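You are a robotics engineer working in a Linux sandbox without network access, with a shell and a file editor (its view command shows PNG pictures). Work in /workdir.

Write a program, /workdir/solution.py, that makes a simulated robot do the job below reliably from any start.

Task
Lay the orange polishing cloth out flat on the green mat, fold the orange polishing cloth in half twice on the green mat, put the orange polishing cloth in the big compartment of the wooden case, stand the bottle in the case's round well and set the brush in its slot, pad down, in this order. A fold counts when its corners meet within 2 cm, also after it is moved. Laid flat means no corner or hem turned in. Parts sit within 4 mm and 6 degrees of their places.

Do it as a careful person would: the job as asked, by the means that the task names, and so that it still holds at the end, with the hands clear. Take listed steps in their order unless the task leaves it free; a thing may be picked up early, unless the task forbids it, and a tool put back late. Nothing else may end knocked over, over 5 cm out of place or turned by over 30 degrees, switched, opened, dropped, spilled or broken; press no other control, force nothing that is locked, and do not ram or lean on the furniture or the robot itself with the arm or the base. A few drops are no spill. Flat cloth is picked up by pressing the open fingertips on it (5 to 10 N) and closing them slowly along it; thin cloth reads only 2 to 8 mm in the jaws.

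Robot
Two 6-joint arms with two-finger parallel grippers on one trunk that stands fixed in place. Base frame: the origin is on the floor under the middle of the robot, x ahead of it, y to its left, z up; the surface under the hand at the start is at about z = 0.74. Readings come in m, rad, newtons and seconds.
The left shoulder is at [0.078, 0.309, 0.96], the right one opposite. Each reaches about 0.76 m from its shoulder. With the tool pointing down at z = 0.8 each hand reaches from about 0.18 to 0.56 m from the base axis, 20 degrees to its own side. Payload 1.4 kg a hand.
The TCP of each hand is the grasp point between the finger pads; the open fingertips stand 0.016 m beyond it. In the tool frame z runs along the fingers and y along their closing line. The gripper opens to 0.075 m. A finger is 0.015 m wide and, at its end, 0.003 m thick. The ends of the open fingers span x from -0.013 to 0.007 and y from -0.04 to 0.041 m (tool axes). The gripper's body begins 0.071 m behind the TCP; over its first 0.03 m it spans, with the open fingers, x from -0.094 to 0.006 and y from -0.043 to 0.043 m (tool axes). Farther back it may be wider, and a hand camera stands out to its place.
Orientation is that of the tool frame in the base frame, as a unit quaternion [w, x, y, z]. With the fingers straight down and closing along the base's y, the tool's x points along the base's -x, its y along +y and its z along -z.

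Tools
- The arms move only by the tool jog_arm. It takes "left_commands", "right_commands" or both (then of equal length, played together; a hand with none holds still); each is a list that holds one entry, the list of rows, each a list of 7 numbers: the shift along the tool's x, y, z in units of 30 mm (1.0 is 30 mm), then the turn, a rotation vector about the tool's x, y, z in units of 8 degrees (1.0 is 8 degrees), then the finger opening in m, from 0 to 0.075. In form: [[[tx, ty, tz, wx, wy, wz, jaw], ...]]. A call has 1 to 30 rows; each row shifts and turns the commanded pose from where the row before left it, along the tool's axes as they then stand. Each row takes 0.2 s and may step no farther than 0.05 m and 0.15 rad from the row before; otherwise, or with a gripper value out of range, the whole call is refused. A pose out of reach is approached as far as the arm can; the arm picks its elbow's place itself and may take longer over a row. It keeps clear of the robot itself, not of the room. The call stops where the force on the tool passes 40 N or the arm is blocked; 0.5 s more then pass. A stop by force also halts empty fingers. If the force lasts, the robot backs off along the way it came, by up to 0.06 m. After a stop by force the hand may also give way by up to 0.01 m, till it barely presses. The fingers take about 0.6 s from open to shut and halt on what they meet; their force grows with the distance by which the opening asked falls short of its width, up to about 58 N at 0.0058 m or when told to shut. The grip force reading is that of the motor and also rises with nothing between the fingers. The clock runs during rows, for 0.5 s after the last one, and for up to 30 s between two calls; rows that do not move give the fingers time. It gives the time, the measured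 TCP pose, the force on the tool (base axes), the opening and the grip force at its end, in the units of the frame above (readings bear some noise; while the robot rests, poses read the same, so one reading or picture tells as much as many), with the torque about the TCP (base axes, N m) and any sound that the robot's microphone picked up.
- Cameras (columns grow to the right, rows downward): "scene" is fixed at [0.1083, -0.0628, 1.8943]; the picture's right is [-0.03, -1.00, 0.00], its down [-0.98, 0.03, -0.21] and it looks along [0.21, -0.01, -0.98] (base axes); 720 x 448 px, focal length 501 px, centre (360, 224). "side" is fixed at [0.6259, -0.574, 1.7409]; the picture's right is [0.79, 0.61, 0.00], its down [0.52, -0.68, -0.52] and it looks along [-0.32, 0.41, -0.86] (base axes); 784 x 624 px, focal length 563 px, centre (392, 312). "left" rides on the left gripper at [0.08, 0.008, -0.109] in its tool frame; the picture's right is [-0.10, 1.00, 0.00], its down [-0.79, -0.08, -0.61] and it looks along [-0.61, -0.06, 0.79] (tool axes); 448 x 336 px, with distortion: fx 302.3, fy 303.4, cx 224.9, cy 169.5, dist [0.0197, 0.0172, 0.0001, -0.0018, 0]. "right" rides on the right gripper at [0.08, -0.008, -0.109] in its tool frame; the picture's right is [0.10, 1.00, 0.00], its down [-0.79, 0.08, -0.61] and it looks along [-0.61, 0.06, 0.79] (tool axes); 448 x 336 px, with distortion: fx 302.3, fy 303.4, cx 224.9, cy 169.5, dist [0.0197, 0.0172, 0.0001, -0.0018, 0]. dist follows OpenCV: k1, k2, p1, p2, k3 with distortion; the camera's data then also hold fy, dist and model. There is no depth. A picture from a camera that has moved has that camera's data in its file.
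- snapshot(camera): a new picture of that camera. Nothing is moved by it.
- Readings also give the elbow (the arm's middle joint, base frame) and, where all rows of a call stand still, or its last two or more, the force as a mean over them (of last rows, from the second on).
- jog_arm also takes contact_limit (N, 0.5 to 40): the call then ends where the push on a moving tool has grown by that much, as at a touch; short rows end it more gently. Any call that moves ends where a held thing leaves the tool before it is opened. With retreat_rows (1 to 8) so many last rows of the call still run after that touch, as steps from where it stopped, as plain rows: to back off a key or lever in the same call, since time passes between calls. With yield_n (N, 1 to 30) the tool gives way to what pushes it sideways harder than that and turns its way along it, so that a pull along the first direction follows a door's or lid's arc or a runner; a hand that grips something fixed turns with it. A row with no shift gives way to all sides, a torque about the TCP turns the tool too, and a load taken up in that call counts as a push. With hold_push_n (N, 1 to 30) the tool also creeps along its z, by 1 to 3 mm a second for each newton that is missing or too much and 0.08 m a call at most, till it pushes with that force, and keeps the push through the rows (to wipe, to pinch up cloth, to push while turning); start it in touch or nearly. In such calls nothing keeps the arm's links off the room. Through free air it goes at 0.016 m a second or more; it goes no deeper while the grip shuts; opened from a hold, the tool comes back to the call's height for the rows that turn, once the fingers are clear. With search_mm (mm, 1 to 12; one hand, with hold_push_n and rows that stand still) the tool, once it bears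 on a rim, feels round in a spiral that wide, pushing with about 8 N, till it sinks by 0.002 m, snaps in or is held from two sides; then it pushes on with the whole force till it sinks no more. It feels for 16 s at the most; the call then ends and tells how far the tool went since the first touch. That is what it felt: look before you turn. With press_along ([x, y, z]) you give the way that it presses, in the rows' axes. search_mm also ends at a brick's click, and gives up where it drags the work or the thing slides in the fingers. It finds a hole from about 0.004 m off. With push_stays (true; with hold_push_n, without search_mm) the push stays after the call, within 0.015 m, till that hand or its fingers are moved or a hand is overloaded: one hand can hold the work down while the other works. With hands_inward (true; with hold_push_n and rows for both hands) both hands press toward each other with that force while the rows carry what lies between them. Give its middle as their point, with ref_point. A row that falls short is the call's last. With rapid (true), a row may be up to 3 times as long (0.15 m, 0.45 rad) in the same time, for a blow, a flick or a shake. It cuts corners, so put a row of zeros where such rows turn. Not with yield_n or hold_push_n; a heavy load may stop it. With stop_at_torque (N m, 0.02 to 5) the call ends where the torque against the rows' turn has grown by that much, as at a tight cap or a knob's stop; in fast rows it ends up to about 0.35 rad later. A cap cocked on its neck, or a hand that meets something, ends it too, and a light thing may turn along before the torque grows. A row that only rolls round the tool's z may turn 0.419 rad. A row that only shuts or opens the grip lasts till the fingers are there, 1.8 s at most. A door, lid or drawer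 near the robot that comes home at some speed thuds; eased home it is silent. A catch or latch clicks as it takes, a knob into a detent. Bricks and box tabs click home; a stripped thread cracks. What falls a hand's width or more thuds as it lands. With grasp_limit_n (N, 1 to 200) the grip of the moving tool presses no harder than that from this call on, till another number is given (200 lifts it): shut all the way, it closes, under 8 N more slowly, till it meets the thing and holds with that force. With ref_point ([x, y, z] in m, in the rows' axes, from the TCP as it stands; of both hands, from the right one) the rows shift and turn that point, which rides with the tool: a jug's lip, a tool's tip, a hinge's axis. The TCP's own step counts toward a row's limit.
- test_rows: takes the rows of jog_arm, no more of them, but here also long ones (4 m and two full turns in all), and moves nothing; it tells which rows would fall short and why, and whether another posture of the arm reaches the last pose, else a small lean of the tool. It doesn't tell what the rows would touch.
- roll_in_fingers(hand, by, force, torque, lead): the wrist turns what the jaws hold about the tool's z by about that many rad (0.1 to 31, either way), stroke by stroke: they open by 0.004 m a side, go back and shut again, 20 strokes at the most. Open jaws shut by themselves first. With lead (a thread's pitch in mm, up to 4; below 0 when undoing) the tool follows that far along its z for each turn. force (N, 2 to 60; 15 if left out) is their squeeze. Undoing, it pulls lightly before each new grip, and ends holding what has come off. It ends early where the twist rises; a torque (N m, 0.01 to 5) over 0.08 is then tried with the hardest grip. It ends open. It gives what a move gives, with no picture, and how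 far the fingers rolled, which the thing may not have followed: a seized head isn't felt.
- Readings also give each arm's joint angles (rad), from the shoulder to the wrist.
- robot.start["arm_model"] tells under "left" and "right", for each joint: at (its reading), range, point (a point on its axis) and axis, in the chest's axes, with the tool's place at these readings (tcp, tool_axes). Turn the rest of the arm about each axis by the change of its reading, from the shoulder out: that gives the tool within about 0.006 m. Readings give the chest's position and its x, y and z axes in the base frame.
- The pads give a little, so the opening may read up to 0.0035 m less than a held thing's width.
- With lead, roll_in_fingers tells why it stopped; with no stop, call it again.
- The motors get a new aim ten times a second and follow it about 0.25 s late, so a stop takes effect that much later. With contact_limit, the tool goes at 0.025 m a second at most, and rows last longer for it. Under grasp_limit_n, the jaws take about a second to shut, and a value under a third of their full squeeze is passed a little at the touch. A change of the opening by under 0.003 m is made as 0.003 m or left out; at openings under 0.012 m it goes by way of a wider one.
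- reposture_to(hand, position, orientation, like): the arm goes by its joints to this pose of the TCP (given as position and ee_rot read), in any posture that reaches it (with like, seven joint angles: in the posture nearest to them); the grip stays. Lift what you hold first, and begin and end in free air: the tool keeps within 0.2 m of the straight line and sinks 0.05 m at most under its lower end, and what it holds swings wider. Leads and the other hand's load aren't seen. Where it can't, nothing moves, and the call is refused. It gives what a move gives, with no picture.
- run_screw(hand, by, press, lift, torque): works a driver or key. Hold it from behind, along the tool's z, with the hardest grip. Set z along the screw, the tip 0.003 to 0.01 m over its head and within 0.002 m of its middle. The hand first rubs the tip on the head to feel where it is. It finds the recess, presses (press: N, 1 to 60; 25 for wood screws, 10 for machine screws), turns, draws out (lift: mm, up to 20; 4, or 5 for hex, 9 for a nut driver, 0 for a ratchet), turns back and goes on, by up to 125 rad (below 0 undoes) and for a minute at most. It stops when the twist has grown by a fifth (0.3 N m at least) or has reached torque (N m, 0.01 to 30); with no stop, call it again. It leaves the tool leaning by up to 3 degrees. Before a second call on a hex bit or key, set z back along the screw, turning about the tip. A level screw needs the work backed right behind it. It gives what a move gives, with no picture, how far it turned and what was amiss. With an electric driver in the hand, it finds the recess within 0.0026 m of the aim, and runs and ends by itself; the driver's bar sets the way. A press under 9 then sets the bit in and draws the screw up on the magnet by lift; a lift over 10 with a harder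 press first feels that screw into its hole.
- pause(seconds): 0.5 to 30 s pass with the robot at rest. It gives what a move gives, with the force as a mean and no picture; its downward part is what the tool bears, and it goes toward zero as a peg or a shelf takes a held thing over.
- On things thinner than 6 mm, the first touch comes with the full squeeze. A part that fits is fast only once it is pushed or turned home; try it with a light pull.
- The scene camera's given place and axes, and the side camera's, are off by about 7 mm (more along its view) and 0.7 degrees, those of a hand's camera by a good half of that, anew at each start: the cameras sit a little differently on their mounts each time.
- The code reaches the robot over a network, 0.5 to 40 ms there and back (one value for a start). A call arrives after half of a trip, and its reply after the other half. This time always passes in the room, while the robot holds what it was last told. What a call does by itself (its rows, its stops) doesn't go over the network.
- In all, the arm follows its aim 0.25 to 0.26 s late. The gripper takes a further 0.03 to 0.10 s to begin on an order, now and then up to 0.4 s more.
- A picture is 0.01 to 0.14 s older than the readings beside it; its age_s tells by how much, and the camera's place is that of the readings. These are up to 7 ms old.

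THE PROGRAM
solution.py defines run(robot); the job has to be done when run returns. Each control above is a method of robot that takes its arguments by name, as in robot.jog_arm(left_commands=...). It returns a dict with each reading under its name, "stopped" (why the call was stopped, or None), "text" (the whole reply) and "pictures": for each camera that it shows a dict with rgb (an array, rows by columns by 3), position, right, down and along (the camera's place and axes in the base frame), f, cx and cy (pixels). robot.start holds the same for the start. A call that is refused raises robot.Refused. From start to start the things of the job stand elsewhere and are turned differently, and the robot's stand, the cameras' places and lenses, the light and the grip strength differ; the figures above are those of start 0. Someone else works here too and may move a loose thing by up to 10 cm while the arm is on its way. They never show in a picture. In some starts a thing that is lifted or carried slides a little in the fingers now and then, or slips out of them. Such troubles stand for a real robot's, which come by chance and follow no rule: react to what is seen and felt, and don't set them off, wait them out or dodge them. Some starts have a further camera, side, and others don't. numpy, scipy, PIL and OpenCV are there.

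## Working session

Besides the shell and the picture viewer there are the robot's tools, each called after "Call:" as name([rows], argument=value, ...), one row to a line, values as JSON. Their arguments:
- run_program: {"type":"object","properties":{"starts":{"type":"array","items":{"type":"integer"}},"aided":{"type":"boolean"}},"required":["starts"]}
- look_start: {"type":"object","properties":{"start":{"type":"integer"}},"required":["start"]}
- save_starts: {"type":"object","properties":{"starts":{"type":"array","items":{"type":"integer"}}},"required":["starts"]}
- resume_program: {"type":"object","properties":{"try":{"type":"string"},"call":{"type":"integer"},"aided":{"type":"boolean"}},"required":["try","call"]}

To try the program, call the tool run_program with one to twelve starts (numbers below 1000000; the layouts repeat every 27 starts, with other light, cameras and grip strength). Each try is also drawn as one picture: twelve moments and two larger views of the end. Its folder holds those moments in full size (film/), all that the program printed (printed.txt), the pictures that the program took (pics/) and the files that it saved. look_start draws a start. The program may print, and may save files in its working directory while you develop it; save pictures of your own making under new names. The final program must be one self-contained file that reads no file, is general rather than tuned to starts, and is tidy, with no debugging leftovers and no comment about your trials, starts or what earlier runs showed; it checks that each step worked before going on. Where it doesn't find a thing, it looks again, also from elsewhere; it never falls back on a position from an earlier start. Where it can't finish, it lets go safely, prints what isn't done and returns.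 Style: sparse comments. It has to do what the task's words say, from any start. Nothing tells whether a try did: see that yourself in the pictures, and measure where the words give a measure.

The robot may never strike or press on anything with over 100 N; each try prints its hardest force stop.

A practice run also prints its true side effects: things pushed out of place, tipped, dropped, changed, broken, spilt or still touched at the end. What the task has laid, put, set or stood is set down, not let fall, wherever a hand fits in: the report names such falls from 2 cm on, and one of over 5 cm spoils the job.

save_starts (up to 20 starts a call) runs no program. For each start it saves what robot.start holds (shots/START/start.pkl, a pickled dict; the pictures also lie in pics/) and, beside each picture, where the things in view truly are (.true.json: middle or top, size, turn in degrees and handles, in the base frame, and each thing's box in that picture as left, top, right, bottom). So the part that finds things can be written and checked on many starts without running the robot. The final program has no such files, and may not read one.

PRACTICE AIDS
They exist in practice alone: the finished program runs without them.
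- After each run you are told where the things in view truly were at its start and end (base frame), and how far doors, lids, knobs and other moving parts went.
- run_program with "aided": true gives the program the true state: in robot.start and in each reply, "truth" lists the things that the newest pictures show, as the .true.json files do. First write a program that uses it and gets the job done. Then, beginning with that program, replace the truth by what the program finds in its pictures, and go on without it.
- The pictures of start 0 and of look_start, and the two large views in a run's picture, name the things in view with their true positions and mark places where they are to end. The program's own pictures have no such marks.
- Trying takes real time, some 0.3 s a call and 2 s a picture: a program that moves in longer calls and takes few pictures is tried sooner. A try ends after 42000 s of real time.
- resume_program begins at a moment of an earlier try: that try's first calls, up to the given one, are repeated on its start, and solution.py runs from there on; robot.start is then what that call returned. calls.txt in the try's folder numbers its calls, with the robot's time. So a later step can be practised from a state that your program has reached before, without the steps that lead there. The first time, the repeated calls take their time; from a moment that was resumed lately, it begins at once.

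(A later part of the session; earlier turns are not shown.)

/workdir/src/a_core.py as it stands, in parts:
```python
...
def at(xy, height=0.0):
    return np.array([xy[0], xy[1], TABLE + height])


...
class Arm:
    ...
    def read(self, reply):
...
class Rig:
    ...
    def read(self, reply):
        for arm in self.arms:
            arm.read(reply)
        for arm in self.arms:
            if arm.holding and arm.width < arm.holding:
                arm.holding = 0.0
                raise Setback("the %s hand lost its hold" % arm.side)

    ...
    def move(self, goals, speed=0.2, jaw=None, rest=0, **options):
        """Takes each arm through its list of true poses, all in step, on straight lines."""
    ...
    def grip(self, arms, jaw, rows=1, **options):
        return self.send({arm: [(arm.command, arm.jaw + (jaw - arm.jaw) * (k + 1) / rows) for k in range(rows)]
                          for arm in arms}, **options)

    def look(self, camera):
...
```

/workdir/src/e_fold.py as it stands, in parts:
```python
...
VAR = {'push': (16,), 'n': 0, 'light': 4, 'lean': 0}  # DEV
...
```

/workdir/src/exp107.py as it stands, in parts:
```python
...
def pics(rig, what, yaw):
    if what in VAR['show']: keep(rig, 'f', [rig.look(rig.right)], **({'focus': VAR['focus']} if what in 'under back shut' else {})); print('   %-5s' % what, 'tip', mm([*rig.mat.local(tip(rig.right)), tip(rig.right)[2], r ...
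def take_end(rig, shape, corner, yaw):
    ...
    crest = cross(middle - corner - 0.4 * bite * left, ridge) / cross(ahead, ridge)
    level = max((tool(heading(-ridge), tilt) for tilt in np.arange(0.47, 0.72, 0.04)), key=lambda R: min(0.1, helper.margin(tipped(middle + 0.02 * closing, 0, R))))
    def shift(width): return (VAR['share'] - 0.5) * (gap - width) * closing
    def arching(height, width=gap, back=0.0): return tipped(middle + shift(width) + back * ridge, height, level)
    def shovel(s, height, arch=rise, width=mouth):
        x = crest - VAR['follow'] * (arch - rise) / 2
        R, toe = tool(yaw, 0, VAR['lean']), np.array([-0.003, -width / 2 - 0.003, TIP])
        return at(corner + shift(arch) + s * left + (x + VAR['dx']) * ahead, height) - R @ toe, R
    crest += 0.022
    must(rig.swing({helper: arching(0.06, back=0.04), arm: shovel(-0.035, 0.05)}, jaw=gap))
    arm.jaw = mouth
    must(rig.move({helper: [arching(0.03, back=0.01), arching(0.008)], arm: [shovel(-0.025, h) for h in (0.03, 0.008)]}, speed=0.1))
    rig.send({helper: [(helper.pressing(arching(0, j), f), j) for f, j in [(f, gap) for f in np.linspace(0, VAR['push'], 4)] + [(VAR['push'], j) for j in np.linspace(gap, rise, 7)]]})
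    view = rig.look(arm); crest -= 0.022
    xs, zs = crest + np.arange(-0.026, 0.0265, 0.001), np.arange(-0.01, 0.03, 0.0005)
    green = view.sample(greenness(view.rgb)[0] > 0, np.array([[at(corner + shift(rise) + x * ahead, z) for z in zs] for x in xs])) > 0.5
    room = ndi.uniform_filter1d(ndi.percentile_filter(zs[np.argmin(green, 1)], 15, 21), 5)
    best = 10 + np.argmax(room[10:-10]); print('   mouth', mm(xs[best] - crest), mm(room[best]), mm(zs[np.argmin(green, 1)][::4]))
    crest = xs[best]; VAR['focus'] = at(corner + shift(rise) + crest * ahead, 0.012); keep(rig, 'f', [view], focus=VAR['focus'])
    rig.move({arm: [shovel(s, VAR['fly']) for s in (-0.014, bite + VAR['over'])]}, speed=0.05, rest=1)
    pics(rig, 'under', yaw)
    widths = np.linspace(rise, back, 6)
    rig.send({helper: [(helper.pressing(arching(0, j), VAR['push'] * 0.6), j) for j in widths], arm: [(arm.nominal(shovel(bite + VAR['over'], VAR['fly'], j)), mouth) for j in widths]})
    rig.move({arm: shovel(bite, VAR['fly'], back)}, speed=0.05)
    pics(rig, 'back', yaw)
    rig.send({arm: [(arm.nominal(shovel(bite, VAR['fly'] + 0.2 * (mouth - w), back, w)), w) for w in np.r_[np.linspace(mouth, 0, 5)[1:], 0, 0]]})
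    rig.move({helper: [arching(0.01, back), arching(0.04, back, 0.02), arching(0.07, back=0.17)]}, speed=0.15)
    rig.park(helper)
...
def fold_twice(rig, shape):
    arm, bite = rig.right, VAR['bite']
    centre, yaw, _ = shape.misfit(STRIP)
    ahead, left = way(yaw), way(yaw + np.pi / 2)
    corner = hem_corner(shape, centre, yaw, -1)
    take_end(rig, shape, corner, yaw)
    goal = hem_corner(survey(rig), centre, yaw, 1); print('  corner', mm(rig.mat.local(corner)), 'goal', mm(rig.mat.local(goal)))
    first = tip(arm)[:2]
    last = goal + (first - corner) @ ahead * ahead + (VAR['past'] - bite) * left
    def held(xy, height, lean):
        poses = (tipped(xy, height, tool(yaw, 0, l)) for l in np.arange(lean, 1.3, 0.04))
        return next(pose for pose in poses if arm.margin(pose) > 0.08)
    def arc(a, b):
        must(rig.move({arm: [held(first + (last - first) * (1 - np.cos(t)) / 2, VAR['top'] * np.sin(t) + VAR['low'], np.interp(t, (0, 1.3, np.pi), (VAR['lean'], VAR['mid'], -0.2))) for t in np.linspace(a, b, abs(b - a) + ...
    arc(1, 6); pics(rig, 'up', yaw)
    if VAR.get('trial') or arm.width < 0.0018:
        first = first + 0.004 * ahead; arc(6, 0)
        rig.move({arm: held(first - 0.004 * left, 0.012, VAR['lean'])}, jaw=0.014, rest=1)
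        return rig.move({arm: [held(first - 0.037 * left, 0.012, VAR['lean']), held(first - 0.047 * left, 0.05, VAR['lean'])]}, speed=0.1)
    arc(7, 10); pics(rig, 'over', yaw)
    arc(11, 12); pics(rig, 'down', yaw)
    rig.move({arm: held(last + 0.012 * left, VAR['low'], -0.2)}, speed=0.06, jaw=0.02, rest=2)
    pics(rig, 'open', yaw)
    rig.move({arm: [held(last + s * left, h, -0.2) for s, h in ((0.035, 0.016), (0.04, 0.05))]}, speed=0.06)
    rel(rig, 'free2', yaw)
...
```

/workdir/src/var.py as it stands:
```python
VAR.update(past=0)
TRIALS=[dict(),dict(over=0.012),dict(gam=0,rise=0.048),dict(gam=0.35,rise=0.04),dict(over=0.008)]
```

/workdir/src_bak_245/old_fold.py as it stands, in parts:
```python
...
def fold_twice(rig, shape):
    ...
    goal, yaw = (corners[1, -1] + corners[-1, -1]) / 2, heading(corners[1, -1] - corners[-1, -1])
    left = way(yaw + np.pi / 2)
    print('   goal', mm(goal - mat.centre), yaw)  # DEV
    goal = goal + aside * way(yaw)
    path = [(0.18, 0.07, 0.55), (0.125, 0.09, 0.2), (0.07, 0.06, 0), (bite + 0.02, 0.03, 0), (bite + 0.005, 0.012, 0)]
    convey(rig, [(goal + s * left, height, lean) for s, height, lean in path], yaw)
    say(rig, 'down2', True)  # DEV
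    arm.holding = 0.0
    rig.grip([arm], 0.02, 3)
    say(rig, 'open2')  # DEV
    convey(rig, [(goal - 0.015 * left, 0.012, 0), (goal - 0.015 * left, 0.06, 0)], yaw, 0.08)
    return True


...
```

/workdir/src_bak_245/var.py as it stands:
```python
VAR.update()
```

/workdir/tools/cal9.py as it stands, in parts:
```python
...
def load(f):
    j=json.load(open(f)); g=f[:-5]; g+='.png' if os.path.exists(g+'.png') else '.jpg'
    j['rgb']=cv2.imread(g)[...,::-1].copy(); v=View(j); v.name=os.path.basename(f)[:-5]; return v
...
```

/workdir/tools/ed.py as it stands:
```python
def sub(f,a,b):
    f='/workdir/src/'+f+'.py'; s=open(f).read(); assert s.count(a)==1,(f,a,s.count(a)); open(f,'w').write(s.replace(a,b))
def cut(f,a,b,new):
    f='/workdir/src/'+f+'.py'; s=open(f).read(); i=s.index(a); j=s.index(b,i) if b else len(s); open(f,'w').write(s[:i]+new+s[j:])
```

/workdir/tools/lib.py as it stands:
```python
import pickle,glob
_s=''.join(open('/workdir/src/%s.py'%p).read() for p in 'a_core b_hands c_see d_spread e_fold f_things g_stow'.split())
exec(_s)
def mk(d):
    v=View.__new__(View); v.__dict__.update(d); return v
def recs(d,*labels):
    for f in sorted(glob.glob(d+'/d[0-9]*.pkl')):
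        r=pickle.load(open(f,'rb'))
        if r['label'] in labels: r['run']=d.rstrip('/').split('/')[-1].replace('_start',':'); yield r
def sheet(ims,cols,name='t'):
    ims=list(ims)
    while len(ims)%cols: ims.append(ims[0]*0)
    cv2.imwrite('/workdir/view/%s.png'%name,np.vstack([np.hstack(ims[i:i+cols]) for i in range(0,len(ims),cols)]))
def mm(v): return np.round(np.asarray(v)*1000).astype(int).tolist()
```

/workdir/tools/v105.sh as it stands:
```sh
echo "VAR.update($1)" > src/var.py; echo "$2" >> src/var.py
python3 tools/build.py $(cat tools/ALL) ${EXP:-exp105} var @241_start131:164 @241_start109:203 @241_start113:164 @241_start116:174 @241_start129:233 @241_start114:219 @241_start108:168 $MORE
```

View /workdir/view/t.png

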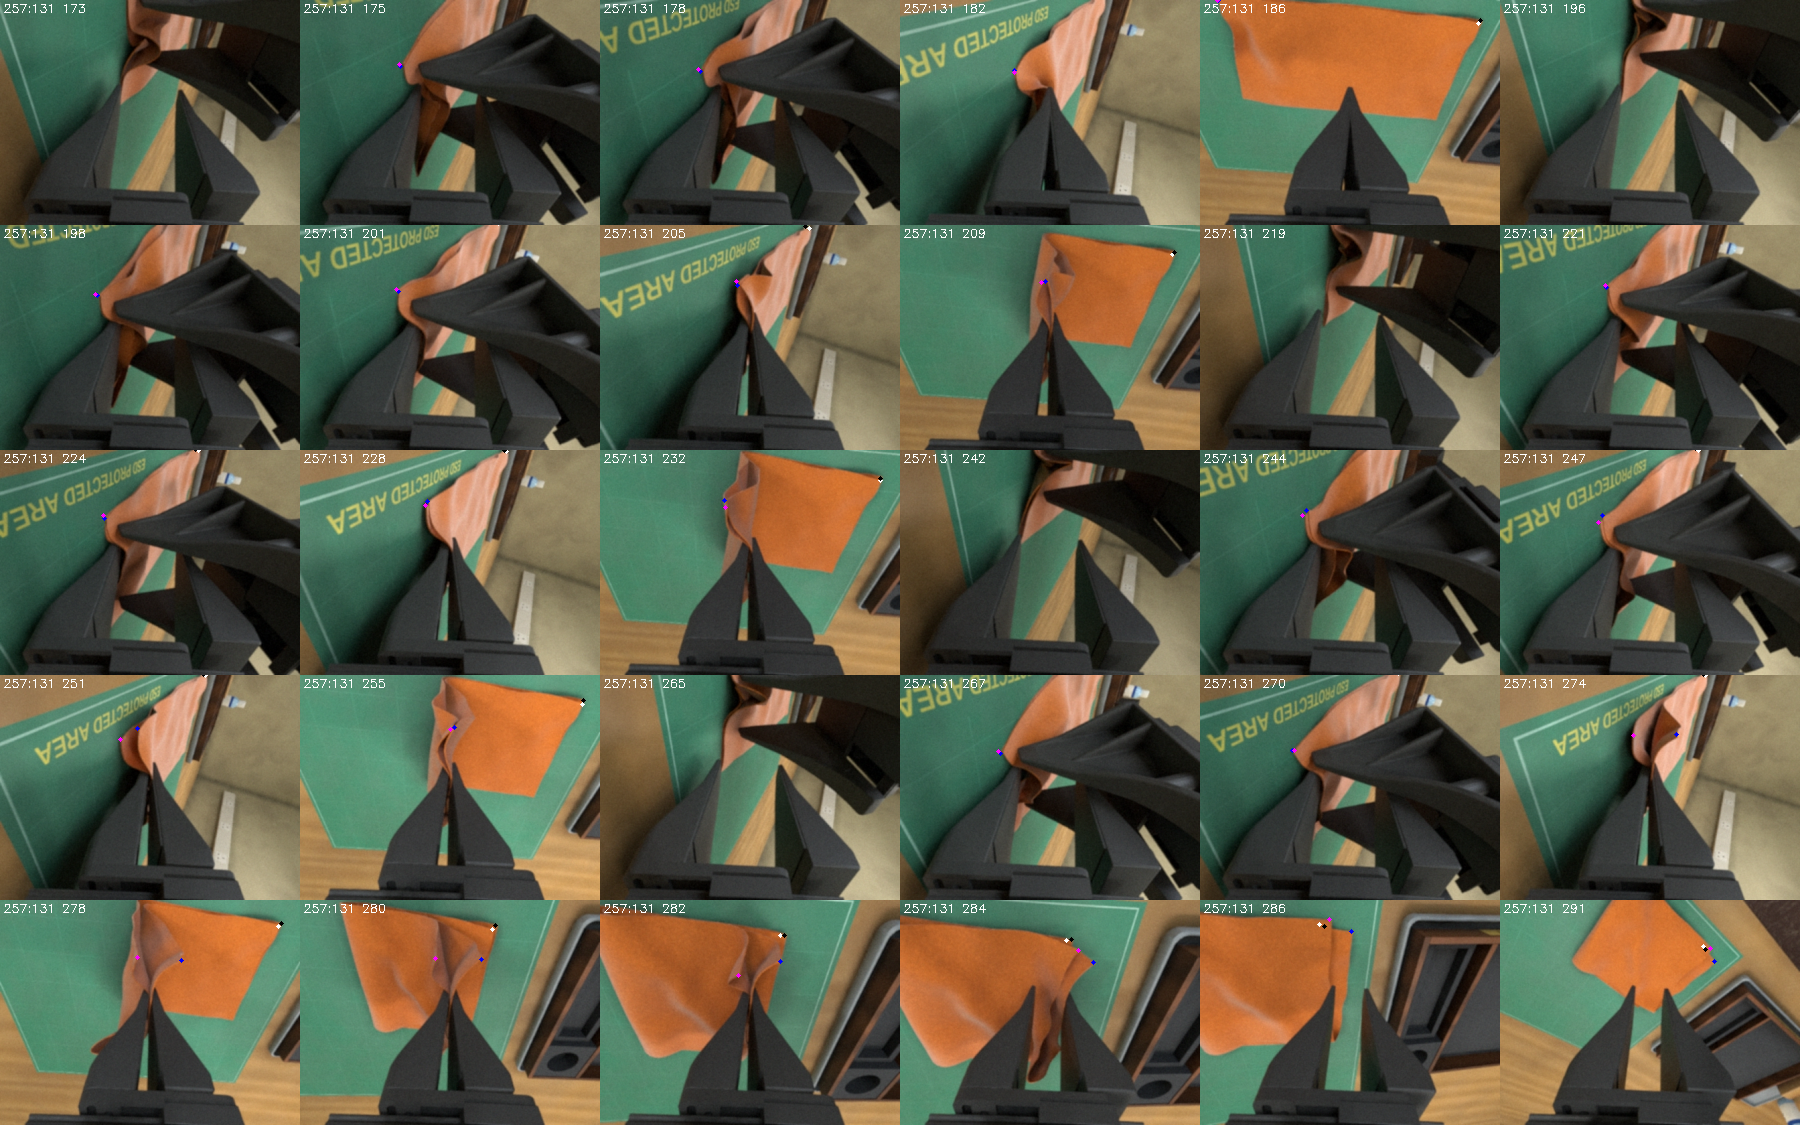

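```bash
cd /workdir && tail -12 runs/249_start131/log.txt && cp src/exp107.py src/exp108.py && python3 - <<'E'
exec(open('tools/ed.py').read())
cut('exp108', "    view = rig.look(arm); crest -= 0.022", "    rig.move({arm: [shovel(s, VAR['fly'])", "    VAR['focus'] = at(corner + shift(rise) + crest * ahead, 0.012); pics(rig, 'und', yaw)\n")
sub('exp108', "    crest += 0.022\n", "    crest -= 0.013\n")
sub('exp108', "    rig.move({arm: held(last + 0.012 * left, VAR['low'], -0.2)}, speed=0.06, jaw=0.02, rest=2)\n", "    rig.grip([arm], 0.02, 3)\n")
sub('exp108', "((0.035, 0.016), (0.04, 0.05))", "((0.012, 0.016), (0.03, 0.018), (0.035, 0.05))")
E
EXP=exp108 sh tools/v105.sh "past=-0.002, over=0.004" "TRIALS=[{}]"
```

```text
  end 0.25
  [188] up     159/175 [[2,-4,8],[1,-144,87],[24,-157,73]] b [-130, 153, 3]
       [-21, 396, 87, 75] [-9, 125, 87, 2] lean 0.73
  [190] over   54/75 [[3,-3,9],[-3,-41,59],[9,-53,53]] b [-130, 153, 3]
       [-21, 396, 87, 75] [-9, 218, 52, 2] lean 0.41
  [192] down   42/55 [[1,-3,1],[0,-8,33],[24,-34,36]] b [-130, 154, 2]
       [-21, 396, 87, 75] [-6, 233, 16, 2] lean 0.26
  [194] open   13/26 [[1,-4,1],[-4,8,24],[-2,0,18]] b [-130, 155, 1]
       [-21, 396, 87, 75] [-8, 244, 14, 20] lean 0.26
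  [196] free2  21/21 [[0,-4,1],[-6,16,0],[-7,9,0]] b [-130, 155, 1]
       [-21, 396, 87, 75] [-9, 272, 46, 20] lean 0.38
[203 304s] done open 0.28 top 19 [[-137,170,1],[-131,150,2],[-131,154,1],[-138,163,1]] w [746, 202]
TWICE fold_twice
```

Call:
resume_program(try="241_start131", call=164, aided=true)

```text
start 131: the program ran to its end; ended at 295 s after 31 calls; force stops 0; side effects: none; picture: runs/258_start131/film.png
truly, at the start (base frame, m): orange polishing cloth middle [0.549, -0.384, 0.758], its own corners [[0.539, -0.275, 0.741], [0.559, -0.36, 0.741], [0.628, -0.461, 0.741], [0.475, -0.386, 0.741]], 28% lying open; green mat top [0.525, -0.105, 0.74], turned -90.0 degrees; big compartment of the wooden case top [0.485, 0.248, 0.75], turned -90.0 degrees; cleaner bottle middle [0.525, 0.476, 0.789], turned 106.0 degrees; record brush middle [0.449, 0.382, 0.76], turned -81.0 degrees; cleaning job tray middle [0.485, 0.26, 0.747], turned -90.0 degrees; wooden case middle [0.485, 0.218, 0.758], turned -90.0 degrees
truly, at the end (base frame, m): orange polishing cloth middle [0.457, -0.075, 0.742], its own corners [[0.404, -0.199, 0.743], [0.401, 0.048, 0.75], [0.399, 0.052, 0.744], [0.397, -0.2, 0.743]], 51% lying open; green mat top [0.525, -0.105, 0.74], turned -90.0 degrees; big compartment of the wooden case top [0.485, 0.248, 0.75], turned -90.0 degrees; cleaner bottle middle [0.525, 0.476, 0.789], turned 106.0 degrees; record brush middle [0.449, 0.382, 0.76], turned -81.0 degrees; cleaning job tray middle [0.485, 0.26, 0.747], turned -90.0 degrees; wooden case middle [0.485, 0.218, 0.758], turned -90.0 degrees; channel one fader middle [0.484, -0.748, 0.789], slid to 0.0 (shut 0.0, open 0.07)
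truly, parts that move: channel one fader slides from 0 (shut) to 70 (open) mm: 0 at the start, 0 to 0 on the way, 0 at the end
```

Call:
resume_program(try="241_start116", call=174, aided=true)

```text
start 116: the program ran to its end; ended at 314 s after 36 calls; force stops 0; side effects: none; picture: runs/259_start116/film.png
truly, at the start (base frame, m): orange polishing cloth middle [0.462, -0.385, 0.754], its own corners [[0.44, -0.281, 0.741], [0.469, -0.356, 0.741], [0.56, -0.476, 0.741], [0.374, -0.395, 0.741]], 35% lying open; green mat top [0.425, -0.055, 0.74], turned -90.0 degrees; big compartment of the wooden case top [0.385, 0.298, 0.75], turned -90.0 degrees; cleaner bottle middle [0.453, 0.543, 0.789], turned -13.0 degrees; record brush middle [0.349, 0.432, 0.76], turned -81.0 degrees; cleaning job tray middle [0.385, 0.31, 0.747], turned -90.0 degrees; wooden case middle [0.385, 0.268, 0.758], turned -90.0 degrees
truly, at the end (base frame, m): orange polishing cloth middle [0.406, 0.051, 0.744], its own corners [[0.345, 0.118, 0.741], [0.35, 0.102, 0.742], [0.348, 0.108, 0.741], [0.345, 0.11, 0.742]], 28% lying open; green mat top [0.425, -0.055, 0.74], turned -90.0 degrees; big compartment of the wooden case top [0.385, 0.298, 0.75], turned -90.0 degrees; cleaner bottle middle [0.453, 0.543, 0.789], turned -13.0 degrees; record brush middle [0.349, 0.432, 0.76], turned -81.0 degrees; cleaning job tray middle [0.385, 0.31, 0.747], turned -90.0 degrees; wooden case middle [0.385, 0.268, 0.758], turned -90.0 degrees; channel one fader middle [0.384, -0.697, 0.789], slid to 0.0 (shut 0.0, open 0.07); channel two fader middle [0.381, -0.728, 0.789], slid to 0.008 (shut 0.0, open 0.07); channel three fader middle [0.366, -0.755,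 0.789], slid to 0.004 (shut 0.0, open 0.07); channel four fader middle [0.351, -0.781, 0.789], slid to 0.0 (shut 0.0, open 0.07); channel five fader middle [0.347, -0.812, 0.789], slid to 0.008 (shut 0.0, open 0.07)
truly, parts that move: channel one fader slides from 0 (shut) to 70 (open) mm: 0 at the start, 0 to 0 on the way, 0 at the end; channel two fader slides from 0 (shut) to 70 (open) mm: 8 at the start, 8 to 8 on the way, 8 at the end; channel three fader slides from 0 (shut) to 70 (open) mm: 4 at the start, 4 to 4 on the way, 4 at the end; channel four fader slides from 0 (shut) to 70 (open) mm: 0 at the start, 0 to 0 on the way, 0 at the end; channel five fader slides from 0 (shut) to 70 (open) mm: 8 at the start, 8 to 8 on the way, 8 at the end; channel six fader slides from 0 (shut) to 70 (open) mm: 4 at the start, 4 to 4 on the way, 4 at the end
```

```bash
cd /workdir && ls -lt --time-style=full-iso runs | head -4; cat runs/258_*/log.txt runs/259_*/log.txt
```

```text
total 1960
drwxr-xr-x 4 agent agent 4096 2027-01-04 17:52:06.576866171 +0000 259_start116
drwxr-xr-x 4 agent agent 4096 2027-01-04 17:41:55.720840406 +0000 258_start131
drwxr-xr-x 4 agent agent 4096 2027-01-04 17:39:15.264833638 +0000 257_start131
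{}
   und   tip [-83, -108, 30, 401] [[-27,18,-29],[-27,20,-30]]
   under tip [-83, -65, 22, 401] [[-21,-23,-21],[-21,-22,-22]]
   back  tip [-97, -64, 24, 401] [[-15,-29,-23],[-16,-28,-24]]
   shut  tip [-98, -70, 13, 14] [[-13,-18,-11],[-20,-21,-12]]
  corner [-129, -92] goal [-127, 157]
   up    tip [-98, 33, 96, 14] [[-28,-18,-6],[-22,-126,-92]]
[192 289s] laid open 0.51 top 12 [[-120,-95,3],[-125,152,10],[-127,156,4],[-127,-96,3]] w [662, 144]
{}
   und   tip [-30, -108, 30, 399] [[-20,17,-28],[-19,24,-30]]
   under tip [-33, -62, 24, 399] [[-17,-27,-22],[-16,-20,-24]]
   back  tip [-46, -62, 25, 399] [[-18,-31,-23],[-18,-25,-25]]
   shut  tip [-44, -70, 13, 20] [[-33,-19,-4],[-31,-14,-9]]
  corner [-75, -94] goal [-79, 162]
   up    tip [-44, 34, 97, 19] [[-34,-5,14],[-33,-6,11]]
   over  tip [-46, 123, 54, 19] [[-35,1,14],[-33,0,9]]
   down  tip [-47, 140, 18, 19] [[-31,11,15],[-28,2,15]]
   open  tip [-48, 139, 13, 197] [[-30,19,17],[-29,15,15]]
  [204] free2  17/17 [[2,-6,1],[-3,10,0],[-3,2,1]] b [-77, 163, 1]
[207 306s] laid open 0.28 top 18 [[-80,173,1],[-75,157,2],[-77,163,1],[-80,165,2]] w [660, 197]
```

```bash
cd /workdir && cat tools/zoomg.py; python3 - <<'E'
import pickle,glob,cv2,numpy as np
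ims=[]
for r in ('258_start131','259_start116'):
    row=[]
    for f in sorted(glob.glob(f'runs/{r}/d0*.pkl'))[:4]:
        d=pickle.load(open(f,'rb')); im=d['views'][0]['rgb'][0:220,120:320]
        im=(255*(im/255.)**0.6).astype(np.uint8)
        row.append(cv2.resize(np.rot90(im),None,fx=2.2,fy=2.2,interpolation=cv2.INTER_CUBIC))
    ims.append(np.hstack(row))
cv2.imwrite('view/t.png',np.vstack(ims)[...,::-1])
E
```

```text
import sys; sys.path.insert(0,'/workdir/tools')
from lib import *
# zoomg.py runglob cols scale [labels]: centre crops of the hand pictures
cols,k=int(sys.argv[2]),float(sys.argv[3]); ims=[]
for d in sorted(glob.glob('/workdir/runs/'+sys.argv[1])):
  for r in recs(d,*(sys.argv[4].split(',') if len(sys.argv)>4 else ['f'])):
    v=mk(r['views'][0]); im=(255*(v.rgb[10:230,110:290]/255.)**0.7).astype(np.uint8)
    im=cv2.resize(np.ascontiguousarray(np.rot90(im[...,::-1])),None,fx=k,fy=k,interpolation=cv2.INTER_CUBIC); cv2.putText(im,'%s %d'%(r['run'],r['n']),(3,12),0,0.4,(255,255,255),1); ims.append(im)
while len(ims)%cols: ims.append(ims[0]*0)
sheet(ims,cols)
```

View /workdir/view/t.png

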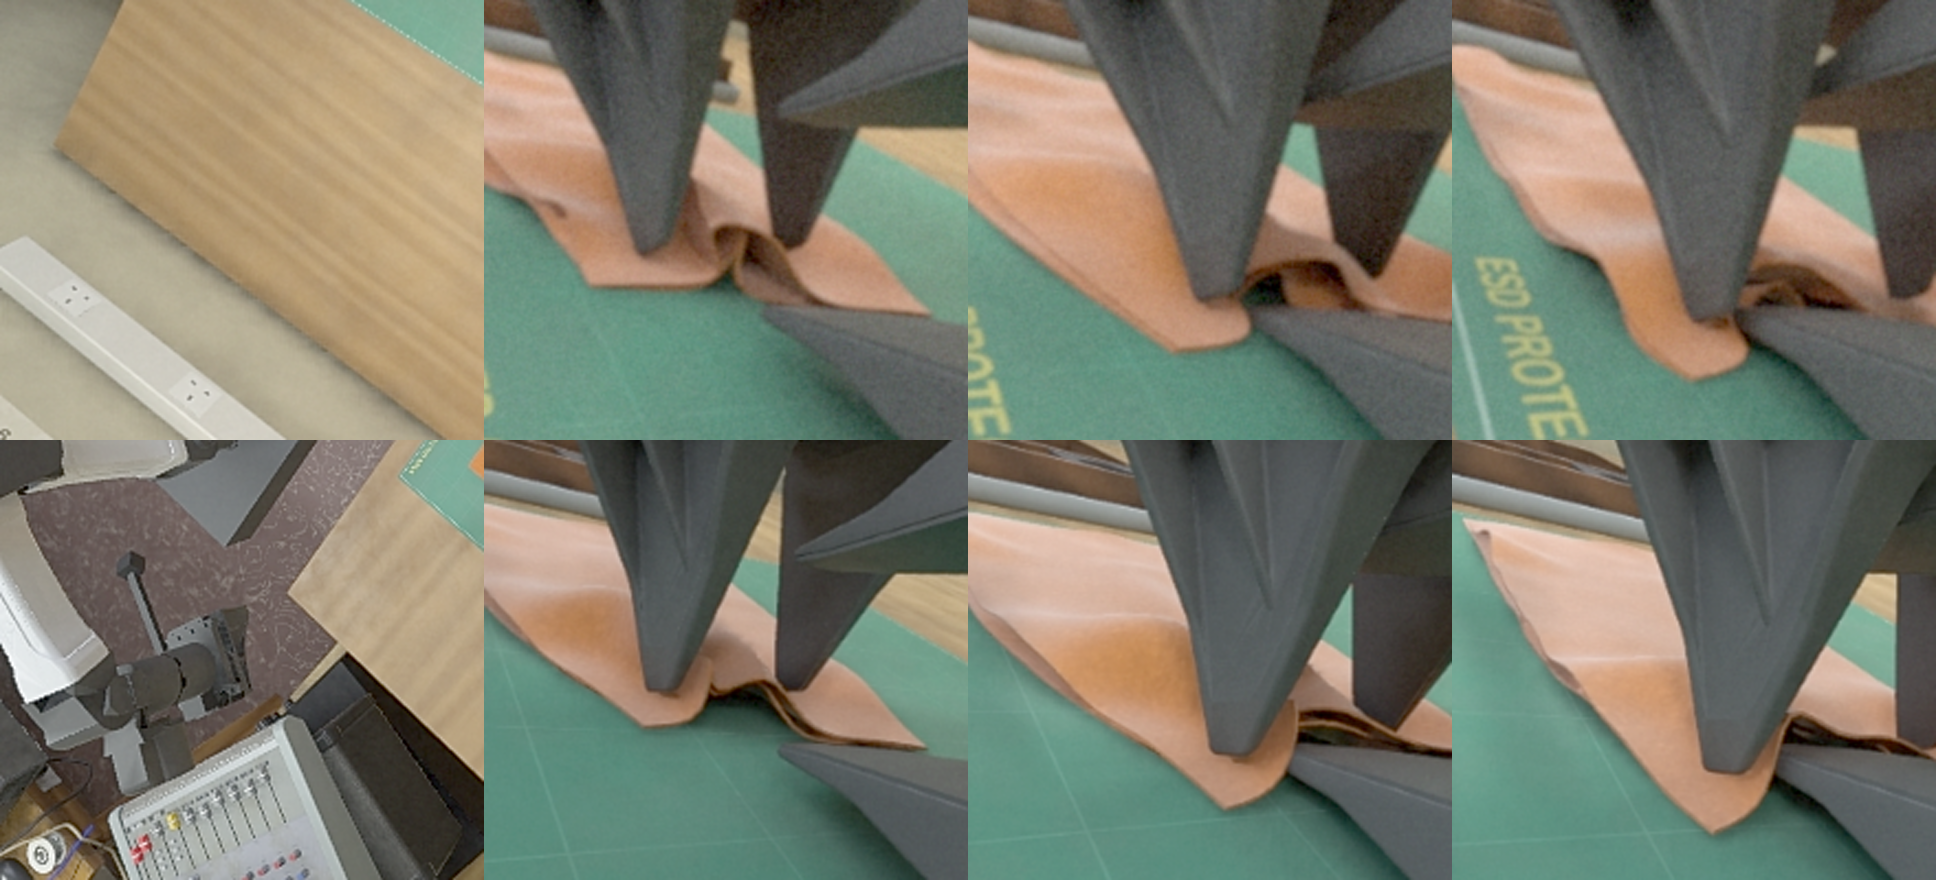

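```bash
cd /workdir && cat tools/dry18.py; sed -n 1,60p tools/dry0.py; grep -n -A6 "^def lane\|^def remote" src/d_spread.py; grep -n -B1 -A22 "def misfit" src/c_see.py; grep -n "^FLAT\|STRIP" src/c_see.py src/d_spread.py src/a_core.py
```

```text
exec(open('/workdir/tools/dry0.py').read())
def rel(*a): pass
exec(open('/workdir/src/%s.py'%sys.argv[1]).read())
exec('VAR.update(%s)'%(sys.argv[2] if len(sys.argv)>2 else ''))
def snap(rig,w): say(rig,w[:4])
for m in MATS:
    rig=setup(m)
    fold_twice(rig,Sh(rig.mat.point(np.clip(0.48-m[0],-0.005,0.05)-0.06,lane(rig)),0,STRIP))
    builtins.print(m,' '.join('%s %s %.2f %d%s|'%(w,'%.2f'%a if a<9 else '-',b,1000*c,'' if d else ' X') for w,a,b,c,d in [(l[0],*map(float,l[1:])) for l in log]),[n for n in notes if n[0]!="["])
import sys,pickle,numpy as np,re
src=''.join(open(f'/workdir/src/{p}.py').read() for p in 'a_core b_hands c_see d_spread e_fold f_things g_stow'.split())
exec(src)
import builtins
notes=[]; V=1
def print(*a): notes.append(' '.join(map(str,a)).strip()) if 'offs' not in a[0] else 0
def all3(*a): pass
def shot(*a): pass
def gauge(*a): pass
def mm(v): return np.round(np.asarray(v)*1000).astype(int).tolist()
last=[]
def keep(*a,**k): pass
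def check_unmoved(*a): return True
def must(ok,what=''):
    if not ok: notes.append('MUST '+what)
start=pickle.load(open('/workdir/shots/0/start.pkl','rb'))
class RB: pass
rb=RB(); rb.start=start
MATS=[(0.475,-0.155),(0.525,-0.155),(0.525,-0.005),(0.475,0.045),(0.475,-0.105),(0.425,-0.055),(0.525,-0.105),(0.475,-0.005),(0.525,-0.055),(0.475,-0.055),(0.425,-0.105),(0.425,-0.005),(0.575,-0.055)]
log=[]; cur=[]; full={}
def say(rig,what,*a,**k):
    if cur:
        c=np.array(cur); full[what]=c; log.append((what,c[:,0].min(),c[:,1].min(),c[:,2].min(),c[:,3].min())); cur.clear()
class Dry(Rig):
    def look(s,c): pass
    def send(s,plan,**o):
        for i in range(max(map(len,plan.values()))):
            for a,st in plan.items():
                a.command,a.jaw=st[min(i,len(st)-1)]; a.reading=a.command; a.width=max(a.jaw,0.002)
            cur.append([*(a.joints(a.command)[1].min() if a in plan else 9 for a in s.arms),apart({a:a.aim for a in s.arms}),min(clearance(s,raised(a.aim,0.006+max(0,-(a.aim[0]+a.aim[1]@POINT)[2]+TABLE))).min()>-0.005 for a in s.arms)])
        return True
class Sh:
    def __init__(s,c,yaw,size):
        s.c,s.yaw=np.array(c),yaw; last.append(s); h=np.array(size)/2
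        t=np.linspace(-1,1,30); s.ring=s.c+np.vstack([np.c_[t*h[0],0*t+k*h[1]] for k in(1,-1)]+[np.c_[0*t+k*h[0],t*h[1]] for k in (1,-1)])@rot([0,0,yaw])[:2,:2].T
    def box(s): return {k:s.c+rot([0,0,s.yaw])[:2,:2]@(np.array(k)*0.125) for k in product((1,-1),repeat=2)},0
    def misfit(s,size): return s.c,s.yaw,0.003
def setup(m):
    rig=Dry(rb); rig.mat=Mat(np.array(m),0.0); rig.case=Case(at(np.array(m)+[-0.04,0.323]))
    rig.obstacles=[(np.array(m)+[-0.04,0.365],np.array([0.0975,0.1675]),0.035)]
    rig.park(); cur.clear(); log.clear(); notes.clear()
    return rig
32:def lane(rig):
33-    """Where across the mat both arms work best."""
34-    return np.clip(-rig.mat.centre[1], -0.035, 0.035)
35-
36-
37:def remote(rig):
38-    """From 0 to 1: how much the mat strains the left arm's reach."""
39-    return np.interp(norm(rig.mat.centre - rig.left.base), (0.58, 0.62), (0, 1))
40-
41-
42-def inside(xy, inward, closing, gap):
43-    """The spot nearest to a corner at which both open fingertips stand on the cloth."""
117-
118:    def misfit(self, size, curl=0.0):
119-        """The pose of the rectangle of this size that fits best, and the outline's greatest distance from it.
120-        Corners that curl up look short, so they get this allowance."""
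121-        centre, half = self.centre, np.array(size) / 2
122-        yaw = wrap(np.radians(cv2.minAreaRect(self.ring.astype(np.float32))[2]), np.pi / 2)
123-        for _ in range(4):
124-            axes = rot([0, 0, yaw])[:2, :2]
125-            local = (self.ring - centre) @ axes
126-            over = np.abs(local) - half
127-            out = axes.T[np.argmax(over, 1)] * np.sign(local[np.arange(len(local)), np.argmax(over, 1)])[:, None]
128-            step = np.linalg.lstsq(np.c_[out, cross(self.ring - centre, out)], over.max(1), rcond=None)[0]
129-            centre, yaw = centre + step[:2], yaw + step[2]
130-        blunt = [np.linalg.norm(local - half * key, axis=1).min() - self.grain for key in product((-1, 1), repeat=2)]
131-        stray = np.abs(over.max(1)) - curl * (over.min(1) > -0.03)
132-        return centre, yaw, max(stray.max(), max(blunt) - curl)
133-
134-    def chamfer(self, size):
135-        """How far the bluntest corner falls short of where its hems would meet."""
136-        centre, yaw, _ = self.misfit(size)
137-        gaps = []
138-        for key in product((-1, 1), repeat=2):
139-            over = (self.ring - centre) @ rot([0, 0, yaw])[:2, :2] * key - np.array(size) / 2
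140-            hems = [np.median(over[(over[:, k] > -0.04) & (np.abs(over[:, 1 - k] + 0.035) < 0.012), k]) for k in (0, 1)]
src/c_see.py:6:FLAT, STRIP, TURNED, SQUARE = (SIDE, SIDE), (SIDE / 2, SIDE), (SIDE, SIDE / 2), (SIDE / 2, SIDE / 2)
```

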